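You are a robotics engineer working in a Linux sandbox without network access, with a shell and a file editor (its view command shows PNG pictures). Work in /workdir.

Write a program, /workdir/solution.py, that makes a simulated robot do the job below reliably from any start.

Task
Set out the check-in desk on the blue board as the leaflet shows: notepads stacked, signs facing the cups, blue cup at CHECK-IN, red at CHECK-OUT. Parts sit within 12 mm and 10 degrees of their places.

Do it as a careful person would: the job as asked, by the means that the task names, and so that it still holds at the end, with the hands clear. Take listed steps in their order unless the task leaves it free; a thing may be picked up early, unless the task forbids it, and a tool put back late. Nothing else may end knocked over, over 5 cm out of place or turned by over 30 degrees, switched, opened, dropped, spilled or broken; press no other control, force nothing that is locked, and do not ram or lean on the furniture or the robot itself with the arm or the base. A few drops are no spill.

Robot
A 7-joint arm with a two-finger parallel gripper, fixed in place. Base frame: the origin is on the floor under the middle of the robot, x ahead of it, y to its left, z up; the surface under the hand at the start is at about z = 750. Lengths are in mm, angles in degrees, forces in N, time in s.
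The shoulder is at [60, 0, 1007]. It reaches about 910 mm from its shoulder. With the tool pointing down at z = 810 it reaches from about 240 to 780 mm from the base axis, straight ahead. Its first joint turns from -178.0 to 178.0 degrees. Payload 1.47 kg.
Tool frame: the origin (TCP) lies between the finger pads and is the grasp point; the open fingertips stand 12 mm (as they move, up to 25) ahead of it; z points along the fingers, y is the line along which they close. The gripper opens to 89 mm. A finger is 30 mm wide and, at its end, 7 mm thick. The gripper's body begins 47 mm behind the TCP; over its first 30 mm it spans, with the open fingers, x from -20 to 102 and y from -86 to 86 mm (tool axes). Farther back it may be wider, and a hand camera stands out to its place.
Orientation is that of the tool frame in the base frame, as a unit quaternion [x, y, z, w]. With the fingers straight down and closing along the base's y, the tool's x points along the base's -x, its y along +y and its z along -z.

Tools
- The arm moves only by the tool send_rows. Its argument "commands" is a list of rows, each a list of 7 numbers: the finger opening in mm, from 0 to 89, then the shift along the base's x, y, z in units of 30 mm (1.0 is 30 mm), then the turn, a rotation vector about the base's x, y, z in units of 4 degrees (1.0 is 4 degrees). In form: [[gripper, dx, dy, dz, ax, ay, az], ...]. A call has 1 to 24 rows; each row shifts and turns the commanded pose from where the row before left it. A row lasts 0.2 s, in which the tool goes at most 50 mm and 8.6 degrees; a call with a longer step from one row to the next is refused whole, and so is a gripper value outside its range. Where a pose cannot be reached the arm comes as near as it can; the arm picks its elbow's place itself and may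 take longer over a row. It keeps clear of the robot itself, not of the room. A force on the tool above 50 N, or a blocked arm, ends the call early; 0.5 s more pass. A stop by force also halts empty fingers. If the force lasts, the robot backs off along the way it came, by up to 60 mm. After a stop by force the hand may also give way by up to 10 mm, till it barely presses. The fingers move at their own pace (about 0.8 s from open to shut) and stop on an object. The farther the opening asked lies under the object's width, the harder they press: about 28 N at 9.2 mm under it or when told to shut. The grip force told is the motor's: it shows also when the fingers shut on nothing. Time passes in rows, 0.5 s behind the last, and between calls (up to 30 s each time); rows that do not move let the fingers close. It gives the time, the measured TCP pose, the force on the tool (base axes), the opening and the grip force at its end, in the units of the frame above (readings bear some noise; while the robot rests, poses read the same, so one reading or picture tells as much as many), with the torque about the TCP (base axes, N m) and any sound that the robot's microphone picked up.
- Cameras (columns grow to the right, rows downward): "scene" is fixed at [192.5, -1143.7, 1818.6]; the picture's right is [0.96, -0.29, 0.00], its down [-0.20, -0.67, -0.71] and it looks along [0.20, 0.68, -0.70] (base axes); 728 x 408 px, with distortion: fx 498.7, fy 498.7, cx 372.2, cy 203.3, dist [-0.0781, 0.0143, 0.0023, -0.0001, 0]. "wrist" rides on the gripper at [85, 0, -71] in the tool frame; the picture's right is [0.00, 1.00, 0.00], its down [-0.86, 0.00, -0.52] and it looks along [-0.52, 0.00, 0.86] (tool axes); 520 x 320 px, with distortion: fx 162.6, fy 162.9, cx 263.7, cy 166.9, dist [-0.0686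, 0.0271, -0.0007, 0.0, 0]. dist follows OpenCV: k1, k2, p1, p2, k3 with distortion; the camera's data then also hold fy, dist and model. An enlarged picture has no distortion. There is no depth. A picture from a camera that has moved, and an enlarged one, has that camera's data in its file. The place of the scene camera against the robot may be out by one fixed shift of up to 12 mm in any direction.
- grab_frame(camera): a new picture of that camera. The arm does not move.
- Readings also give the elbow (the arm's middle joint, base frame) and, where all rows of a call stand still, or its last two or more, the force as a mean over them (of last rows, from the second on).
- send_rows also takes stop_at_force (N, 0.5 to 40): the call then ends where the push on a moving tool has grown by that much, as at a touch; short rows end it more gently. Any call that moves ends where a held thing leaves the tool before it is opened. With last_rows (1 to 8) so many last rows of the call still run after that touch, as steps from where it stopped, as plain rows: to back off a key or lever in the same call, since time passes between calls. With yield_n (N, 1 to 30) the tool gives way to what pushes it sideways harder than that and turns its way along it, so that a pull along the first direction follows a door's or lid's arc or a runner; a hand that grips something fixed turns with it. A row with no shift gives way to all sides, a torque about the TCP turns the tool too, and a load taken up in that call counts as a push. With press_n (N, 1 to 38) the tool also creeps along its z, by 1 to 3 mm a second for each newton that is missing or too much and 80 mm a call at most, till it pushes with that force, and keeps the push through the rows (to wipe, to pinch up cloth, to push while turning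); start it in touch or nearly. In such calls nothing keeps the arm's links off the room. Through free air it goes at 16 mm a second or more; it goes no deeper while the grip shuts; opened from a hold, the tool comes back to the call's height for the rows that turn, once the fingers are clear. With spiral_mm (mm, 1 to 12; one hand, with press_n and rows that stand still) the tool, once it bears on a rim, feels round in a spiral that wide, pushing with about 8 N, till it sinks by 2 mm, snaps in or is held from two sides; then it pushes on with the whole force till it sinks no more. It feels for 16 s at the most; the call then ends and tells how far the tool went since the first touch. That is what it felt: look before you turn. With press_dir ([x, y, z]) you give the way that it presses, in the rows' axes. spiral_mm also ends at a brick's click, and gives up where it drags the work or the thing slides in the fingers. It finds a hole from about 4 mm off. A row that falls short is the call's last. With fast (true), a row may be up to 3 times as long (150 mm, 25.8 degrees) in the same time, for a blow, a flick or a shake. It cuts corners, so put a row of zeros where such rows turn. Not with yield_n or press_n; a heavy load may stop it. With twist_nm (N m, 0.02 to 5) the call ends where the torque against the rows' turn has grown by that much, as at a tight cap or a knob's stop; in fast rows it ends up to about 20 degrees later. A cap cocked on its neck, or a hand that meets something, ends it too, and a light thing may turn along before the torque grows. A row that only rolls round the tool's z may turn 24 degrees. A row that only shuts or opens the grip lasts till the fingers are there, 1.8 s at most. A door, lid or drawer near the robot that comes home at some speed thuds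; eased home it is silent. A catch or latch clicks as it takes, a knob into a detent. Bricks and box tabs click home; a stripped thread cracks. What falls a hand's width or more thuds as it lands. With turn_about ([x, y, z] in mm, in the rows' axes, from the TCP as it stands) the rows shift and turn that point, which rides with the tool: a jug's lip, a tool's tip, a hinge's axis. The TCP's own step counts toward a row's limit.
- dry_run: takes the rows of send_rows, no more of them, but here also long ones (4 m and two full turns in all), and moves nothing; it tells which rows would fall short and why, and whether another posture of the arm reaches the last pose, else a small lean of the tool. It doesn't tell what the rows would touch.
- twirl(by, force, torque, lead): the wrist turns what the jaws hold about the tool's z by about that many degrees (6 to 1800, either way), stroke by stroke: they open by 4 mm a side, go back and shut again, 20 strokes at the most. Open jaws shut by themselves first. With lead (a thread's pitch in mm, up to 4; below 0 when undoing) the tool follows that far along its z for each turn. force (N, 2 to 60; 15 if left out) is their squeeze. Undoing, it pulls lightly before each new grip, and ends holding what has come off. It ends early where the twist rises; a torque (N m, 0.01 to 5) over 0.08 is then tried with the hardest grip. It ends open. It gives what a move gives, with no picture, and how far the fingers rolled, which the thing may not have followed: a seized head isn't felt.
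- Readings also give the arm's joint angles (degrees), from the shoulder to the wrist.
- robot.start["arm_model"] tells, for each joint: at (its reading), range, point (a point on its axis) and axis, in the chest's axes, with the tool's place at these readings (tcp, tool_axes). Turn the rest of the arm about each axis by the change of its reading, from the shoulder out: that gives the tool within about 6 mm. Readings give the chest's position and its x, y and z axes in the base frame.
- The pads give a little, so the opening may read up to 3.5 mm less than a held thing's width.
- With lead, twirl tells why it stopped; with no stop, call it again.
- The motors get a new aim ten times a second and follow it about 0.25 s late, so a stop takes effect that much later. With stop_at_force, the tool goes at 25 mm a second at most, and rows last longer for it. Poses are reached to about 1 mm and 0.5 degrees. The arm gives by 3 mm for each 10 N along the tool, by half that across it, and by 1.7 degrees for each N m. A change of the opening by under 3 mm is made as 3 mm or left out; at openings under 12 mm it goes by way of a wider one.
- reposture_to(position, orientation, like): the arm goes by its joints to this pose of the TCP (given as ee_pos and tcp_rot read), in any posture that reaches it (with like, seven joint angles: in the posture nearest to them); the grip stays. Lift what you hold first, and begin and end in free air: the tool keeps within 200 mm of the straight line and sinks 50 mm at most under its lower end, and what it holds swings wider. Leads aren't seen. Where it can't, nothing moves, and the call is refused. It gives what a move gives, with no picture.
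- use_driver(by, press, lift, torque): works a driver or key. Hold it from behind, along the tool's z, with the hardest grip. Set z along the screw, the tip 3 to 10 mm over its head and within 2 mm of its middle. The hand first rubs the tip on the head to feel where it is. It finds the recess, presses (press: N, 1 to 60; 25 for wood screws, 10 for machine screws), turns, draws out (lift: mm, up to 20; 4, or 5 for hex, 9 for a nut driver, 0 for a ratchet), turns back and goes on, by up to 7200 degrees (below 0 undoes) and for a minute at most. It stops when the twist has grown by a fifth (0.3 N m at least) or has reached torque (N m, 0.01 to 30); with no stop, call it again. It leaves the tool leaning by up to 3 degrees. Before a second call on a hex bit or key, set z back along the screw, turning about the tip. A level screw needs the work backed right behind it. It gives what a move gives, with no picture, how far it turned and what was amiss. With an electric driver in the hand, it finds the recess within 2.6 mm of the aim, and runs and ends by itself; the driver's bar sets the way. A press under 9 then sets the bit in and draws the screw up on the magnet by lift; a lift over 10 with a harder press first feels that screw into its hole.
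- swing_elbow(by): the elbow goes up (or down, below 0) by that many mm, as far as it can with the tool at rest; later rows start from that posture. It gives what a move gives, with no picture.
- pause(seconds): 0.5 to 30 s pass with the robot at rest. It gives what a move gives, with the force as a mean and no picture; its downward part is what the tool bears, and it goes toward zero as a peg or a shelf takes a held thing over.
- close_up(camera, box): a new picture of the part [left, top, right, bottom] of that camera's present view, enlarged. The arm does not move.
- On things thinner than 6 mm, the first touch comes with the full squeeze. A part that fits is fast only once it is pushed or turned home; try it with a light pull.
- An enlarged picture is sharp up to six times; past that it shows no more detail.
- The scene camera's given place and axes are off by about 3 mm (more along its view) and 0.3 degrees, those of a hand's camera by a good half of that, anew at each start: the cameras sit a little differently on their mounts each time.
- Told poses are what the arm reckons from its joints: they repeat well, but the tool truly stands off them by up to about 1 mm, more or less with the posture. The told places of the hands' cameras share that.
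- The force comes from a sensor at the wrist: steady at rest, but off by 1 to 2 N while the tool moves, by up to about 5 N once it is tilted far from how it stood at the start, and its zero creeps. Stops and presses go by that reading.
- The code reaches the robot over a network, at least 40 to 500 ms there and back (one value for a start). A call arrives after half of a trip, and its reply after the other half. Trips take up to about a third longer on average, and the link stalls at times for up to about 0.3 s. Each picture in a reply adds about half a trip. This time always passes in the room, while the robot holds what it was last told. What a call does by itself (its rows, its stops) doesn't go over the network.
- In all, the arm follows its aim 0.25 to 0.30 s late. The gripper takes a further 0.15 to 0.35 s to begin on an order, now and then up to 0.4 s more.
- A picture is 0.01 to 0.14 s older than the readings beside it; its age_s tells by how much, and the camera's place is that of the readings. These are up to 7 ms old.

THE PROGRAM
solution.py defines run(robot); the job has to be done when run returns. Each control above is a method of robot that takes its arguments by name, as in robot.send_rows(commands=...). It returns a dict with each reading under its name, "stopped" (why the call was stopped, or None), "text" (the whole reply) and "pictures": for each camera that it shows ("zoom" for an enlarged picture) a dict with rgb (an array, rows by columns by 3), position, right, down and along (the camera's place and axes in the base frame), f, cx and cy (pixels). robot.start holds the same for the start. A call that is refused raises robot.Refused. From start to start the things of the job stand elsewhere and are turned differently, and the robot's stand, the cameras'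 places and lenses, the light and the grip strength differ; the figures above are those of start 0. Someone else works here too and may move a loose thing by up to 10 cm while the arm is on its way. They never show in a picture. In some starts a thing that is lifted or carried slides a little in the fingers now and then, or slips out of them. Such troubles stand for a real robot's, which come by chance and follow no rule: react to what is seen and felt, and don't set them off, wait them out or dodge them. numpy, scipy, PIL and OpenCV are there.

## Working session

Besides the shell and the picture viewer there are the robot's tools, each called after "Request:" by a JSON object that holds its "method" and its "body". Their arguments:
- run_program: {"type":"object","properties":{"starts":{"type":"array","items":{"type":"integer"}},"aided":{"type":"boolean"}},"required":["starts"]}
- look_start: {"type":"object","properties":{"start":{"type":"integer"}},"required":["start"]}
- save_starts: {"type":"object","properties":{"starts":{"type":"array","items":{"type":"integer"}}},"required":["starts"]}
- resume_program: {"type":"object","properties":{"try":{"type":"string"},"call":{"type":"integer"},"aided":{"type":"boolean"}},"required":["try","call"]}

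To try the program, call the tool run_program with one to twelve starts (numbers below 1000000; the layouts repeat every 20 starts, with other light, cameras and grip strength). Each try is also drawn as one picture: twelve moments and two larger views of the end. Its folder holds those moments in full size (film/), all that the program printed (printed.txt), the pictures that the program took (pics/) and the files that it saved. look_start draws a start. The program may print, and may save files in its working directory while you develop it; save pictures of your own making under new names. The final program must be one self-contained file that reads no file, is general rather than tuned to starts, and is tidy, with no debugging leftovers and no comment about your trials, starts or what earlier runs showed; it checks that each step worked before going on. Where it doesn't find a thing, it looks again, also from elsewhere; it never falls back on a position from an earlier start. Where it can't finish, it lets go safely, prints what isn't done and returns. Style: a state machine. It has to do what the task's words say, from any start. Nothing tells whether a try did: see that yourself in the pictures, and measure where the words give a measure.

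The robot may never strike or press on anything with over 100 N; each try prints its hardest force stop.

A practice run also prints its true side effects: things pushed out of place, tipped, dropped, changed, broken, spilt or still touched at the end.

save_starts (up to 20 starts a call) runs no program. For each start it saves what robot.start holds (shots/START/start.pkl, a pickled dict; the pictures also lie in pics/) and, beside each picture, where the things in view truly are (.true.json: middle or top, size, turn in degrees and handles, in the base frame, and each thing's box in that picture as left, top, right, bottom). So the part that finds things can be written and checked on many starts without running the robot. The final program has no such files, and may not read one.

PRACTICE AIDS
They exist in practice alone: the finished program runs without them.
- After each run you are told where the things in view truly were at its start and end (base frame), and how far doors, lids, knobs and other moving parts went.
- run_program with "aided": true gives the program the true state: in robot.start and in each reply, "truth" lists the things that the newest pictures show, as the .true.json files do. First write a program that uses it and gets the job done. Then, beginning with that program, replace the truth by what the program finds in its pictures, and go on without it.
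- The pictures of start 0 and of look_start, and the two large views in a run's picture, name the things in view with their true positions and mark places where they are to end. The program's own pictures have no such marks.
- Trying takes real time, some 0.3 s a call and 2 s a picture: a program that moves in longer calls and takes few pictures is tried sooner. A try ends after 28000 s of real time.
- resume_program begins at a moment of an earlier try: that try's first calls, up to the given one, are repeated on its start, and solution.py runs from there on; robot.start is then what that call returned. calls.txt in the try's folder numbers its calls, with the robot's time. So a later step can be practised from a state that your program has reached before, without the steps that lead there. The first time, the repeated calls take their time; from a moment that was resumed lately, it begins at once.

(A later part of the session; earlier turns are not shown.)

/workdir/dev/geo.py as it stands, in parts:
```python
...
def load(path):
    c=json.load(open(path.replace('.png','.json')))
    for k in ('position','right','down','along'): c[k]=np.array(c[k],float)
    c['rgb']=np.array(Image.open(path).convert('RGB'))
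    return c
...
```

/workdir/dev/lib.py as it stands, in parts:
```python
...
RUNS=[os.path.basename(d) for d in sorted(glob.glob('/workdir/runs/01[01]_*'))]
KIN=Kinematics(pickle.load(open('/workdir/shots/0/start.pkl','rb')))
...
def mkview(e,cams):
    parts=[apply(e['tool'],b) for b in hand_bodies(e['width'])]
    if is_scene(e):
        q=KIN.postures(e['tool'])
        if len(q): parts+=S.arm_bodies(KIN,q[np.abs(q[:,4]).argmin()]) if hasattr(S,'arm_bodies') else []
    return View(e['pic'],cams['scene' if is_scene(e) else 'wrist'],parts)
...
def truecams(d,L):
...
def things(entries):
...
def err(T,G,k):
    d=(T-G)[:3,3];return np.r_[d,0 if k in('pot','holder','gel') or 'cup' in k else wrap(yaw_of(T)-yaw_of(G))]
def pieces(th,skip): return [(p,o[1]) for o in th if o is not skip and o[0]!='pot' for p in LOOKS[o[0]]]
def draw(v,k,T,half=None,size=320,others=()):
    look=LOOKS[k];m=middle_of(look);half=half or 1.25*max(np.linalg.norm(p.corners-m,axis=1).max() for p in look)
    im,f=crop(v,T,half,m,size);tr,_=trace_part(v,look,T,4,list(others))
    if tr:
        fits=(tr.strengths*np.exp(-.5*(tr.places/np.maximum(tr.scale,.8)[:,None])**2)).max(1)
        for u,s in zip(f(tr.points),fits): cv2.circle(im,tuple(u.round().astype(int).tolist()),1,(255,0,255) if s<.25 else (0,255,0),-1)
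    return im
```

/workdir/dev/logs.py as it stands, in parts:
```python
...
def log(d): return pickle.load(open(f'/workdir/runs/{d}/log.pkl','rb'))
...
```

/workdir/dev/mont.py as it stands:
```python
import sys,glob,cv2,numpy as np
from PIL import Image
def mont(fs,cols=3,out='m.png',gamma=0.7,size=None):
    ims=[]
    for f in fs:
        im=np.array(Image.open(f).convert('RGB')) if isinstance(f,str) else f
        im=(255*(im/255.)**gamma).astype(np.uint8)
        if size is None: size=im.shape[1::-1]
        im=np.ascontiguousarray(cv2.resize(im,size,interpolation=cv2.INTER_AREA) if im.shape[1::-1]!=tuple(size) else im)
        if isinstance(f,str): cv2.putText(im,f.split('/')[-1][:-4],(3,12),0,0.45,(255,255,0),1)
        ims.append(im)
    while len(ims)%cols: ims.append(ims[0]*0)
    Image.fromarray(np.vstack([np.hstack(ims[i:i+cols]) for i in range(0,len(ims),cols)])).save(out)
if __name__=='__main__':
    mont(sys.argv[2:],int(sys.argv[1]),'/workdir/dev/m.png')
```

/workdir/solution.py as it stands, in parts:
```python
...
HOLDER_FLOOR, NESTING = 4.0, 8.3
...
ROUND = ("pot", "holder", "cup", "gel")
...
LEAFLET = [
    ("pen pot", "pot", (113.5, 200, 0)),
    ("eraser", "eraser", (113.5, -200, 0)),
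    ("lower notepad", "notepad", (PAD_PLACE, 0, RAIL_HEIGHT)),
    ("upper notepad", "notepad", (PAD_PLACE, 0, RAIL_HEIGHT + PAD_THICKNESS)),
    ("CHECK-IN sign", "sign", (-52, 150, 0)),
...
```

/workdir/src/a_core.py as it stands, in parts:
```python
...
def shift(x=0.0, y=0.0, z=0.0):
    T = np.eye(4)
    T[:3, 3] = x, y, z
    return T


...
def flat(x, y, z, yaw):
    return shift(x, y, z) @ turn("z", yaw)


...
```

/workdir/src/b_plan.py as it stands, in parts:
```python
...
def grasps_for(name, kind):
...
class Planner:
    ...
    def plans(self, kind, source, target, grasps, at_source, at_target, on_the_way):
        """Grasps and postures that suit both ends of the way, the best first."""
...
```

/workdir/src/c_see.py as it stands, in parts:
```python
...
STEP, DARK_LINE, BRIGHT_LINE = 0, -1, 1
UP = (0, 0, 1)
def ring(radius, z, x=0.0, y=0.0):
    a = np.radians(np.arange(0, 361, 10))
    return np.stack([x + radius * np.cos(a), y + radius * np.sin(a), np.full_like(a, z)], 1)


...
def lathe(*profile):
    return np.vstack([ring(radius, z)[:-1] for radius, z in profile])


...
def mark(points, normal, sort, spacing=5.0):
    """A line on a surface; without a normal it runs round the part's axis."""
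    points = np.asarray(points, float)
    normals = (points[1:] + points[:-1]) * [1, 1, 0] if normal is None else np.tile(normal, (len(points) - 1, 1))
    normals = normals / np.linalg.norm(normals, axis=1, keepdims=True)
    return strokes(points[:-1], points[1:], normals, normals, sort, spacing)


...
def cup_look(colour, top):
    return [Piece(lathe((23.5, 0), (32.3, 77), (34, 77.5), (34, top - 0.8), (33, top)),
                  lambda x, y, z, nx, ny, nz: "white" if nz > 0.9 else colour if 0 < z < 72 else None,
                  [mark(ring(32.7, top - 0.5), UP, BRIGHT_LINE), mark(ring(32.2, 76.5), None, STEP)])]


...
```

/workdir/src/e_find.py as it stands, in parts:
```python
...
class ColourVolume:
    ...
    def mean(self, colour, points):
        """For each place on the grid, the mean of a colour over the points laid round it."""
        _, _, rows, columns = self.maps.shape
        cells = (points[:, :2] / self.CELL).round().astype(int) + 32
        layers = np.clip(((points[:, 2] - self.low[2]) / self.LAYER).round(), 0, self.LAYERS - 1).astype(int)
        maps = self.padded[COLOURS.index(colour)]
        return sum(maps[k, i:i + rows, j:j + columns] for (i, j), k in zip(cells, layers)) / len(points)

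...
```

```bash
cd /workdir/dev; cat logs.py; python3 -c "
from lib import *
L=log(RUNS[0])
for i,e in enumerate(L): print(i,e['tag'],e['pic']['rgb'].shape,end=' | ')
print()
print(L[0]['pic'].keys()); print(L[0]['truth'][:3])
mont([L[i]['pic']['rgb'] for i in (0,5,10,15,6,7,8,9,4)],3,size=(520,320))
"
```

```text
import pickle,glob,numpy as np
def log(d): return pickle.load(open(f'/workdir/runs/{d}/log.pkl','rb'))
import sys;sys.path.insert(0,'/workdir')
NAMES={'mesh pen pot':'pot','whiteboard eraser':'eraser','yellow notepad':'notepad','hand gel':'gel','check-in sign':'sign','check-out sign':'sign','cup holder':'holder','blue paper cup':'cup','red paper cup':'cup'}
def tframe(t):
    k=NAMES[t['name']];c=t['centre'];a=np.radians({'notepad':t['yaw']+90,'sign':t['yaw']+90,'eraser':t['yaw']}.get(k,0))
    T=np.eye(4);T[:2,:2]=[[np.cos(a),-np.sin(a)],[np.sin(a),np.cos(a)]];T[:3,3]=c[0],c[1],t['foot_top_z'][0];return T
0 survey0:wide (320, 520, 3) | 1 survey0:tile (321, 520, 3) | 2 survey0:tile (321, 520, 3) | 3 survey0:tile (321, 520, 3) | 4 survey0:scene (408, 728, 3) | 5 survey1:wide (320, 520, 3) | 6 survey1:tile (321, 520, 3) | 7 survey1:tile (321, 520, 3) | 8 survey1:tile (321, 520, 3) | 9 survey1:scene (408, 728, 3) | 10 survey2:wide (320, 520, 3) | 11 survey2:tile (321, 520, 3) | 12 survey2:tile (321, 520, 3) | 13 survey2:tile (321, 520, 3) | 14 survey2:scene (408, 728, 3) | 15 survey3:wide (320, 520, 3) | 16 survey3:tile (321, 520, 3) | 17 survey3:tile (321, 520, 3) | 18 survey3:tile (321, 520, 3) | 19 survey3:scene (408, 728, 3) | 20 hover pen pot:wide (320, 520, 3) | 21 hover pen pot:zoom (321, 520, 3) | 22 held pen pot:wide (320, 520, 3) | 23 held pen pot:zoom (321, 520, 3) | 24 placed pen pot:wide (320, 520, 3) | 25 placed pen pot:zoom (321, 520, 3) | 26 hover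 eraser:wide (320, 520, 3) | 27 hover eraser:zoom (321, 520, 3) | 28 held eraser:wide (320, 520, 3) | 29 held eraser:zoom (321, 520, 3) | 30 placed eraser:wide (320, 520, 3) | 31 placed eraser:zoom (321, 520, 3) | 32 hover lower notepad:wide (320, 520, 3) | 33 hover lower notepad:zoom (321, 520, 3) | 34 held lower notepad:wide (320, 520, 3) | 35 held lower notepad:zoom (321, 520, 3) | 36 unpushed lower notepad:wide (320, 520, 3) | 37 unpushed lower notepad:zoom (321, 520, 3) | 38 placed lower notepad:wide (320, 520, 3) | 39 placed lower notepad:zoom (321, 520, 3) | 40 hover upper notepad:wide (320, 520, 3) | 41 hover upper notepad:zoom (321, 520, 3) | 42 held upper notepad:wide (320, 520, 3) | 43 held upper notepad:zoom (321, 520, 3) | 44 unpushed upper notepad:wide (320, 520, 3) | 45 unpushed upper notepad:zoom (321, 520, 3) | 46 placed upper notepad:wide (320, 520, 3) | 47 placed upper notepad:zoom (321, 520, 3) | 48 hover CHECK-IN sign:wide (320, 520, 3) | 49 hover CHECK-IN sign:zoom (321, 520, 3) | 50 held CHECK-IN sign:wide (320, 520, 3) | 51 held CHECK-IN sign:zoom (321, 520, 3) | 52 placed CHECK-IN sign:wide (320, 520, 3) | 53 placed CHECK-IN sign:zoom (321, 520, 3) | 54 hover CHECK-OUT sign:wide (320, 520, 3) | 55 hover CHECK-OUT sign:zoom (321, 520, 3) | 56 held CHECK-OUT sign:wide (320, 520, 3) | 57 held CHECK-OUT sign:zoom (321, 520, 3) | 58 placed CHECK-OUT sign:wide (320, 520, 3) | 59 placed CHECK-OUT sign:zoom (321, 520, 3) | 60 hover CHECK-IN holder:wide (320, 520, 3) | 61 hover CHECK-IN holder:zoom (321, 520, 3) | 62 held CHECK-IN holder:wide (320, 520, 3) | 63 held CHECK-IN holder:zoom (321, 520, 3) | 64 placed CHECK-IN holder:wide (320, 520, 3) | 65 placed CHECK-IN holder:zoom (321, 520, 3) | 66 hover CHECK-OUT holder:wide (320, 520, 3) | 67 hover CHECK-OUT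 holder:zoom (321, 520, 3) | 68 held CHECK-OUT holder:wide (320, 520, 3) | 69 held CHECK-OUT holder:zoom (321, 520, 3) | 70 placed CHECK-OUT holder:wide (320, 520, 3) | 71 placed CHECK-OUT holder:zoom (321, 520, 3) | 72 hover blue cup:wide (320, 520, 3) | 73 hover blue cup:zoom (321, 520, 3) | 74 held blue cup:wide (320, 520, 3) | 75 held blue cup:zoom (321, 520, 3) | 76 placed blue cup:wide (320, 520, 3) | 77 placed blue cup:zoom (321, 520, 3) | 78 hover red cup:wide (320, 520, 3) | 79 hover red cup:zoom (321, 520, 3) | 80 held red cup:wide (320, 520, 3) | 81 held red cup:zoom (321, 520, 3) | 82 placed red cup:wide (320, 520, 3) | 83 placed red cup:zoom (321, 520, 3) | 84 hover hand gel:wide (320, 520, 3) | 85 hover hand gel:zoom (321, 520, 3) | 86 held hand gel:wide (320, 520, 3) | 87 held hand gel:zoom (321, 520, 3) | 88 placed hand gel:wide (320, 520, 3) | 89 placed hand gel:zoom (321, 520, 3) | 90 final0:wide (320, 520, 3) | 91 final0:tile (321, 520, 3) | 92 final0:tile (321, 520, 3) | 93 final0:tile (321, 520, 3) | 94 final0:scene (408, 728, 3) | 95 final1:wide (320, 520, 3) | 96 final1:tile (321, 520, 3) | 97 final1:tile (321, 520, 3) | 98 final1:tile (321, 520, 3) | 99 final1:scene (408, 728, 3) | 100 final2:wide (320, 520, 3) | 101 final2:tile (321, 520, 3) | 102 final2:tile (321, 520, 3) | 103 final2:tile (321, 520, 3) | 104 final2:scene (408, 728, 3) | 105 final3:wide (320, 520, 3) | 106 final3:tile (321, 520, 3) | 107 final3:tile (321, 520, 3) | 108 final3:tile (321, 520, 3) | 109 final3:scene (408, 728, 3) | 
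dict_keys(['position', 'right', 'down', 'along', 'f', 'cx', 'cy', 'fy', 'dist', 'model', 'age_s', 'rgb'])
[{'name': 'mesh pen pot', 'centre': [538.0, -431.0, 800.0], 'size': [91.0, 91.0, 100.0], 'yaw': -98.0, 'tilt': 0, 'foot_top_z': [750.0, 850.0]}, {'name': 'whiteboard eraser', 'centre': [530.0, 308.0, 769.0], 'size': [139.0, 52.0, 38.0], 'yaw': -10.0, 'tilt': 0, 'foot_top_z': [750.0, 788.0]}, {'name': 'yellow notepad', 'centre': [330.0, 396.0, 792.0], 'size': [210.0, 177.0, 5.0], 'yaw': -87.0, 'tilt': 0, 'foot_top_z': [790.0, 795.0]}]
```

View /workdir/dev/m.png

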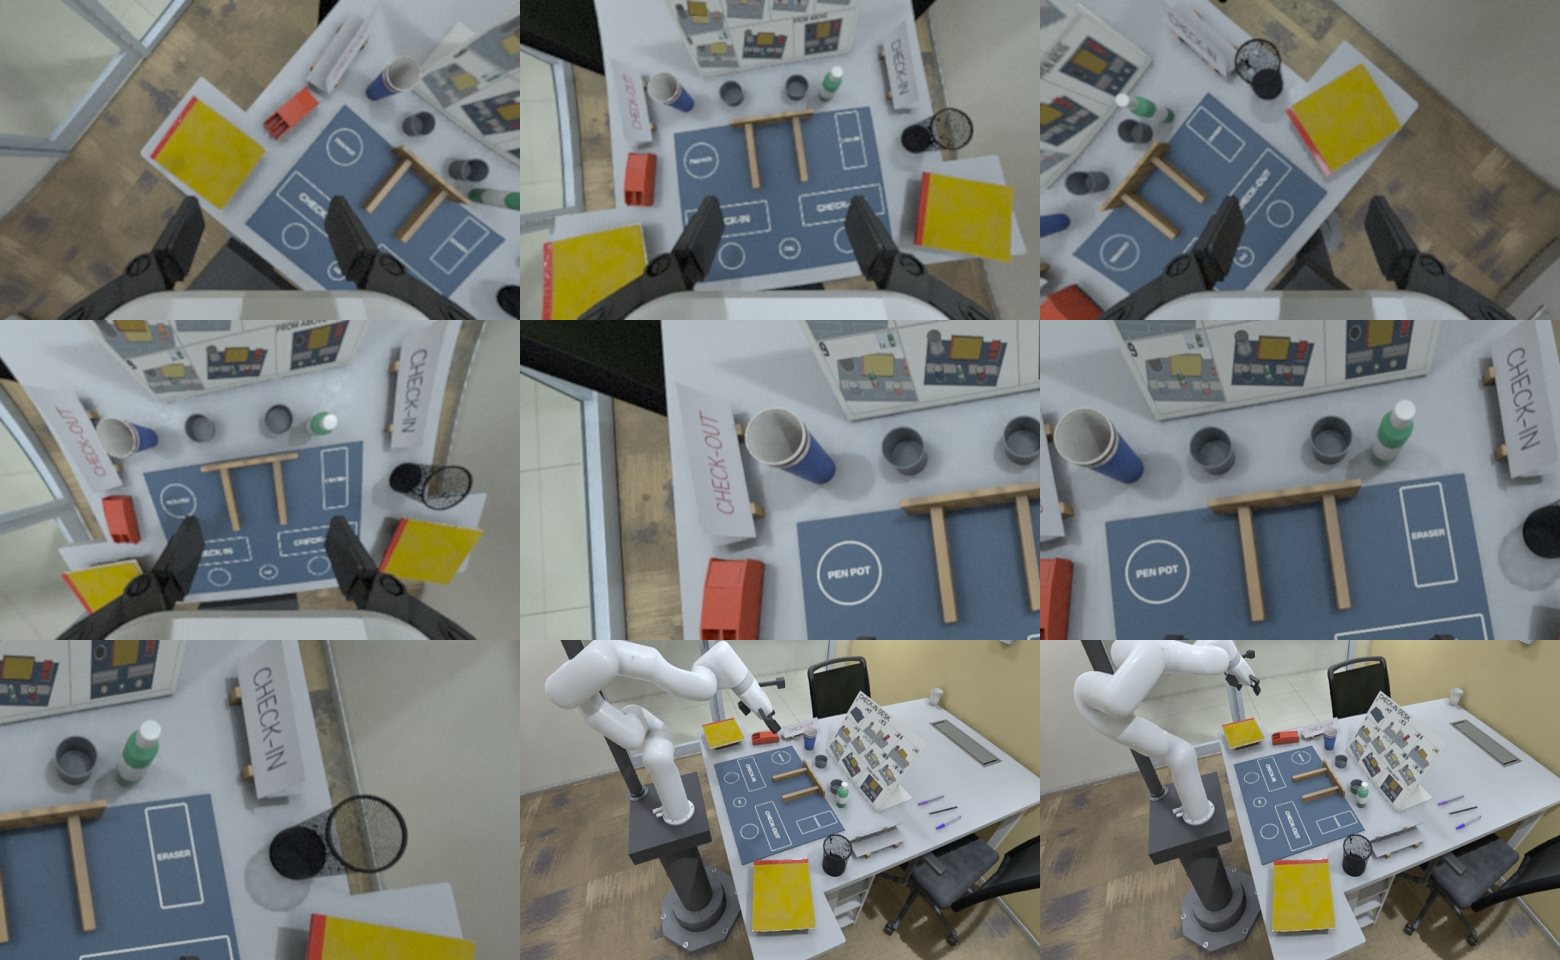

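```bash
cd /workdir/dev; cat > t7.py <<'EOF'
from lib import *
ims=[]
for d in RUNS[2:5]:
    L=log(d);cams=truecams(d,L)
    for tag,k in (('hover blue cup:zoom','nested cups'),('placed red cup:zoom','red cup'),('hover eraser:zoom','eraser'),('hover CHECK-IN holder:zoom','holder')):
        i=[j for j,e in enumerate(L) if e['tag']==tag][0];e=L[i];v=mkview(e,cams);th=things(L[i-1:i+1])
        o=min([o for o in th if o[0]==k],key=lambda o:np.linalg.norm((o[1]-e['tool'])[:2,3]))
        print(o[2])
        ims.append(draw(v,k,o[1],size=400,others=[]))
mont(ims,4,gamma=1)
EOF
python3 t7.py
```

```text
{'name': 'blue paper cup', 'centre': [732.0, 219.0, 790.0], 'size': [68.0, 68.0, 80.0], 'yaw': -104.0, 'tilt': 0, 'foot_top_z': [750.0, 830.0]}
{'name': 'red paper cup', 'centre': [303.0, -150.0, 800.0], 'size': [68.0, 68.0, 80.0], 'yaw': -157.0, 'tilt': 0, 'foot_top_z': [760.0, 840.0]}
{'name': 'whiteboard eraser', 'centre': [527.0, 373.0, 769.0], 'size': [139.0, 52.0, 38.0], 'yaw': 11.0, 'tilt': 0, 'foot_top_z': [750.0, 788.0]}
{'name': 'cup holder', 'centre': [728.0, 71.0, 765.0], 'size': [60.0, 60.0, 31.0], 'yaw': -98.0, 'tilt': 0, 'foot_top_z': [750.0, 781.0]}
{'name': 'blue paper cup', 'centre': [715.0, 164.0, 790.0], 'size': [68.0, 68.0, 80.0], 'yaw': -93.0, 'tilt': 0, 'foot_top_z': [750.0, 830.0]}
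{'name': 'red paper cup', 'centre': [303.0, -201.0, 800.0], 'size': [68.0, 68.0, 80.0], 'yaw': -117.0, 'tilt': 0, 'foot_top_z': [760.0, 840.0]}
{'name': 'whiteboard eraser', 'centre': [536.0, 337.0, 769.0], 'size': [139.0, 52.0, 38.0], 'yaw': 5.0, 'tilt': 0, 'foot_top_z': [750.0, 788.0]}
{'name': 'cup holder', 'centre': [702.0, 11.0, 765.0], 'size': [60.0, 60.0, 31.0], 'yaw': -79.0, 'tilt': 0, 'foot_top_z': [750.0, 781.0]}
{'name': 'blue paper cup', 'centre': [712.0, 171.0, 790.0], 'size': [68.0, 68.0, 80.0], 'yaw': -68.0, 'tilt': 0, 'foot_top_z': [750.0, 830.0]}
{'name': 'red paper cup', 'centre': [303.0, -200.0, 800.0], 'size': [68.0, 68.0, 80.0], 'yaw': -93.0, 'tilt': 0, 'foot_top_z': [760.0, 840.0]}
{'name': 'whiteboard eraser', 'centre': [521.0, 324.0, 769.0], 'size': [139.0, 52.0, 38.0], 'yaw': -7.0, 'tilt': 0, 'foot_top_z': [750.0, 788.0]}
{'name': 'cup holder', 'centre': [699.0, 29.0, 765.0], 'size': [60.0, 60.0, 31.0], 'yaw': -83.0, 'tilt': 0, 'foot_top_z': [750.0, 781.0]}
```

View /workdir/dev/m.png

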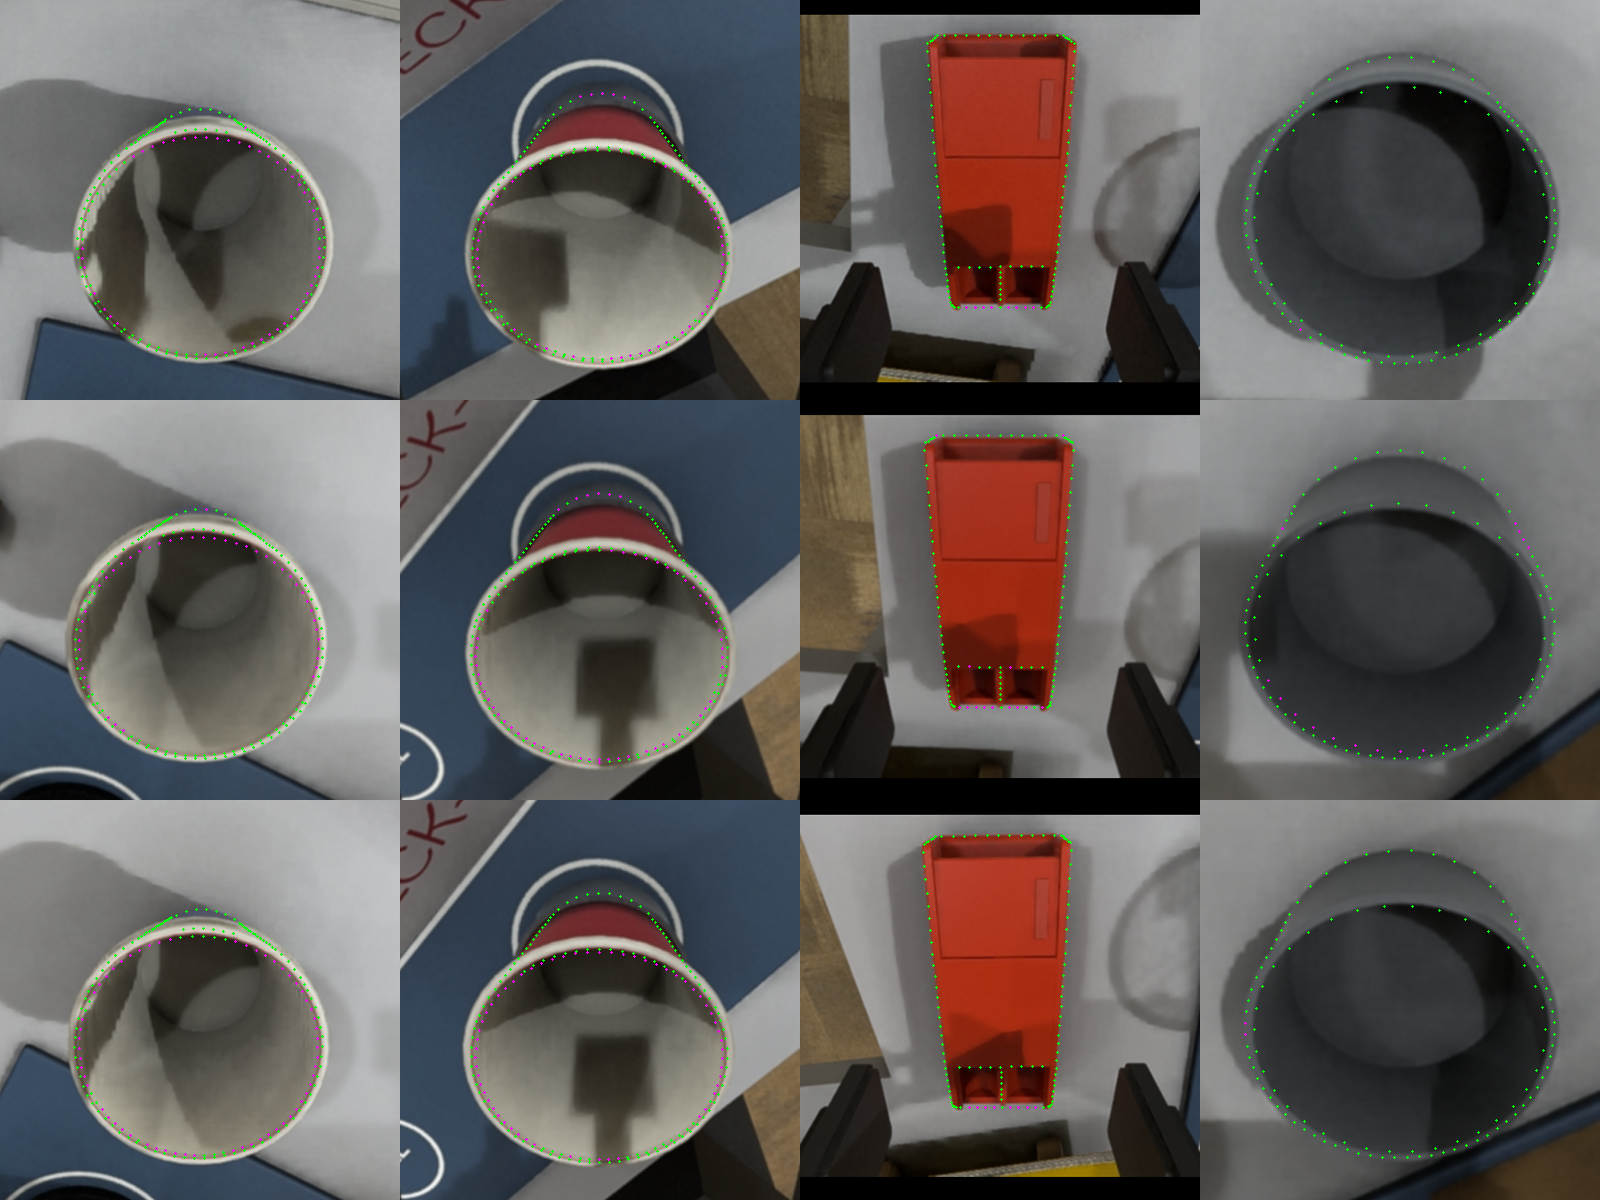

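```bash
cd /workdir; python3 - <<'EOF'
import re
p='src/c_see.py';s=open(p).read()
s=s.replace("lathe((23.5, 0), (32.3, 77), (34, 77.5), (34, top - 0.8), (33, top))","lathe((23.5, 0), (33.6, 77), (35.8, 78), (35.8, top - 0.6), (35, top))")
s=s.replace("[mark(ring(32.7, top - 0.5), UP, BRIGHT_LINE), mark(ring(32.2, 76.5), None, STEP)]","[mark(ring(33.6, top - 0.6), UP, STEP), mark(ring(33.7, 77), None, STEP)]")
open(p,'w').write(s)
EOF
cd dev; python3 - <<'EOF'
import pickle,numpy as np
for n in range(0,20,3):
    s=pickle.load(open(f'/workdir/shots/{n}/start.pkl','rb'));print(n,s['ee_pos'],s['tcp_rot'],s['pictures']['wrist']['rgb'].shape,s['pictures']['scene']['rgb'].shape,np.round(s['pictures']['scene']['position']),s['width'])
EOF
cat > t8.py <<'EOF'
from lib import *
exec(open('/workdir/dev/exp1.py').read().split('class X')[0])
P=Planner(KIN)
for y0 in (0,-50,-100,-200):
    B=flat(445,y0,756,0)
    th={n:(k,B@shift(*p)) for n,k,p in LEAFLET if n!='hand gel'}
    src=th['blue cup'][1]@shift(0,0,NESTING);tgt=th['red cup'][1]
    fixed=[('floor',shift(0,0,756)),('rack',B)]
    o=lambda skip:fixed+[v for n,v in th.items() if n not in skip]
    print(y0);P.plans('cup',src,tgt,grasps_for('red cup','cup'),o(['red cup','blue cup','CHECK-IN holder']),o(['red cup','CHECK-OUT holder']),o(['red cup']))
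EOF
python3 t8.py
```

```text
0 [279.5, 276.8, 1014.4] [0.0, 1.0, -0.001, -0.001] (320, 520, 3) (408, 728, 3) [  192. -1144.  1819.] 88.9
3 [424.5, -19.5, 1053.6] [0.0, 1.0, 0.0, 0.0] (320, 520, 3) (408, 728, 3) [ 164.  759. 1494.] 88.8
6 [383.7, 14.7, 1075.5] [0.003, 1.0, 0.0, -0.001] (320, 520, 3) (408, 728, 3) [ 307.  522. 1711.] 89.0
9 [433.1, -312.4, 1026.8] [0.0, 1.0, 0.0, 0.0] (320, 520, 3) (408, 728, 3) [ 136.  520. 1708.] 88.9
12 [490.1, -180.9, 991.1] [0.0, 1.0, 0.0, 0.0] (320, 520, 3) (408, 728, 3) [   95. -1129.  1864.] 88.8
15 [378.4, 103.3, 1037.6] [0.0, 1.0, 0.001, 0.0] (320, 520, 3) (408, 728, 3) [ 154. -706. 1652.] 88.7
18 [415.7, 204.2, 1032.1] [0.001, 1.0, 0.001, 0.0] (320, 520, 3) (408, 728, 3) [ 376.  797. 1590.] 89.0
0
  plans 1 [(0.1, 0.0, 80, [0.0, -0.0, -1.0], [-0.0, 0.0, 93.0], -63, [31.0, -33.0, 1.0, 157.0, 0.0, 56.0, 1.0])]
-50
  plans 1 [(0.2, 0.0, 80, [0.0, -0.0, -1.0], [-0.0, 0.0, 93.0], -61, [21.0, -39.0, 1.0, 161.0, 1.0, 58.0, 7.0])]
-100
  plans 1 [(0.1, 0.0, 80, [0.0, -0.0, -1.0], [-0.0, 0.0, 93.0], -57, [11.0, -43.0, 1.0, 163.0, 1.0, 60.0, -4.0])]
-200
  plans 1 [(0.1, 0.0, 80, [-0.0, -0.0, -1.0], [0.0, 0.0, 93.0], -44, [-13.0, -43.0, 1.0, 163.0, 1.0, 60.0, 3.0])]
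```

```bash
cd /workdir/dev; cat > t9.py <<'EOF'
from lib import *
import collections
E=collections.defaultdict(list);t0=time.time();rng=np.random.default_rng(0)
for d in RUNS[int(sys.argv[1])::2]:
    L=log(d);cams=truecams(d,L)
    for stage in ('hover','placed'):
      for n,kind,_ in LEAFLET:
        es=[e for e in L if e['tag'].startswith(f'{stage} {n}:')][-3:]
        if not es or (stage=='placed' and kind=='holder' and False): continue
        th=things(es);k=n if n in LOOKS else kind
        if kind=='cup' and (stage=='hover' or n=='blue cup'): k='nested cups'
        c=[o for o in th if o[0]==k]
        if not c: print('none',d,stage,n);continue
        o=min(c,key=lambda o:np.linalg.norm((o[1]-es[-1]['tool'])[:3,3]))
        V=[mkview(e,cams) for e in es if e['tag'].endswith(('wide','zoom','scene')) and not(kind in ROUND and e['tag'].endswith('wide'))]
        sw=0 if kind in ROUND else 5
        s=fit(V,LOOKS[k],o[1]@flat(*rng.uniform(-3,3,2),0,rng.uniform(-2,2)*(sw>0)),10,sw,pieces(th,o))
        a=rng.uniform(0,6.28);r=rng.uniform(25,90)
        f=fit(V,LOOKS[k],shift(r*np.cos(a),r*np.sin(a))@o[1],10,sw,pieces(th,o))
        E[stage,k].append(np.r_[err(s.frame,o[1],k),s.edges,s.colours,s.score,s.coverage,f.edges,f.colours,f.score,r])
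pickle.dump(dict(E),open(f't9_{sys.argv[1]}.pkl','wb'))
EOF
python3 t9.py 0 & python3 t9.py 1; wait; cat > t9s.py <<'EOF'
import pickle,numpy as np
np.set_printoptions(suppress=True,linewidth=200)
A,B=[pickle.load(open(f't9_{i}.pkl','rb')) for i in (0,1)]
for k in sorted(A):
    a=np.array(A[k]+B.get(k,[]));print(k,len(a),'mean',a[:,:4].mean(0).round(1),'max',np.abs(a[:,:4]).max(0).round(1),'min e,c,s,cov',a[:,4:8].min(0).round(2),'med',np.median(a[:,6]).round(2),'false top',np.sort(a[:,10])[-3:].round(2))
EOF
python3 t9s.py
```

```text
('hover', 'CHECK-IN sign') 12 mean [ 0.2  0.1 -0.1  0.1] max [0.9 1.2 0.3 0.3] min e,c,s,cov [0.4  0.82 0.35 1.66] med 0.47 false top [0.11 0.13 0.15]
('hover', 'CHECK-OUT sign') 12 mean [ 0.3  0.  -0.   0. ] max [0.9 2.1 0.2 0.4] min e,c,s,cov [0.42 0.77 0.37 1.66] med 0.44 false top [0.22 0.25 0.26]
('hover', 'eraser') 12 mean [-0.5 -0.2 -0.3  0.1] max [1.2 1.1 0.4 0.6] min e,c,s,cov [0.67 0.98 0.66 2.  ] med 0.71 false top [0.09 0.12 0.19]
('hover', 'gel') 12 mean [ 0.1 -0.1  0.   0. ] max [0.9 1.3 0.1 0. ] min e,c,s,cov [0.54 0.74 0.48 0.92] med 0.57 false top [0.05 0.09 0.18]
('hover', 'holder') 24 mean [-0.1 -0.3  0.1  0. ] max [1.6 2.1 0.3 0. ] min e,c,s,cov [0.62 0.67 0.46 1.  ] med 0.53 false top [0.11 0.12 0.15]
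('hover', 'nested cups') 24 mean [-0.3 -0.2  0.2  0. ] max [1.1 1.3 0.4 0. ] min e,c,s,cov [0.62 0.48 0.36 0.86] med 0.44 false top [0.08 0.1  0.14]
('hover', 'notepad') 24 mean [ 1.3  0.1 -0.1 -0.2] max [12.9  4.6  1.   1.4] min e,c,s,cov [0.52 0.67 0.35 0.59] med 0.63 false top [0.37 0.4  0.42]
('hover', 'pot') 12 mean [ 0.7 -0.3  0.1  0. ] max [1.5 1.6 0.3 0. ] min e,c,s,cov [0.58 0.99 0.57 0.89] med 0.6 false top [0.07 0.07 0.11]
('placed', 'CHECK-IN sign') 12 mean [ 0.2  2.3 -0.  -0.1] max [0.9 6.4 0.2 0.9] min e,c,s,cov [0.54 0.24 0.15 1.29] med 0.2 false top [0.07 0.08 0.08]
('placed', 'CHECK-OUT sign') 12 mean [ 1.  -0.7 -0.1 -0.1] max [2.1 3.4 0.2 0.7] min e,c,s,cov [0.57 0.16 0.11 1.16] med 0.16 false top [0.27 0.32 0.35]
('placed', 'eraser') 12 mean [-0.1  0.   0.1  0. ] max [0.8 1.  0.4 0.5] min e,c,s,cov [0.72 0.99 0.72 2.  ] med 0.75 false top [0.13 0.14 0.16]
('placed', 'gel') 12 mean [0.2 0.1 0.  0. ] max [1.7 0.8 0.1 0. ] min e,c,s,cov [0.55 0.95 0.52 0.92] med 0.72 false top [0.03 0.04 0.05]
('placed', 'holder') 23 mean [ 0.  -0.1  0.3  0. ] max [1.1 1.4 0.3 0. ] min e,c,s,cov [0.64 0.68 0.48 1.  ] med 0.58 false top [0.05 0.05 0.06]
('placed', 'nested cups') 12 mean [-0.  -0.3  0.1  0. ] max [1.  1.6 0.3 0. ] min e,c,s,cov [0.72 0.53 0.42 0.87] med 0.47 false top [0.08 0.18 0.18]
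('placed', 'notepad') 24 mean [1.1 0.1 0.7 0.3] max [2.9 1.6 1.2 1.1] min e,c,s,cov [0.66 0.94 0.62 1.03] med 0.76 false top [0.34 0.42 0.43]
('placed', 'pot') 12 mean [0.6 0.5 0.2 0. ] max [1.3 2.5 0.2 0. ] min e,c,s,cov [0.55 1.   0.55 0.84] med 0.56 false top [0.17 0.17 0.25]
('placed', 'red cup') 12 mean [-0.4  0.3  0.1  0. ] max [1.1 1.  0.1 0. ] min e,c,s,cov [0.75 0.59 0.45 0.85] med 0.51 false top [0.07 0.07 0.08]
```

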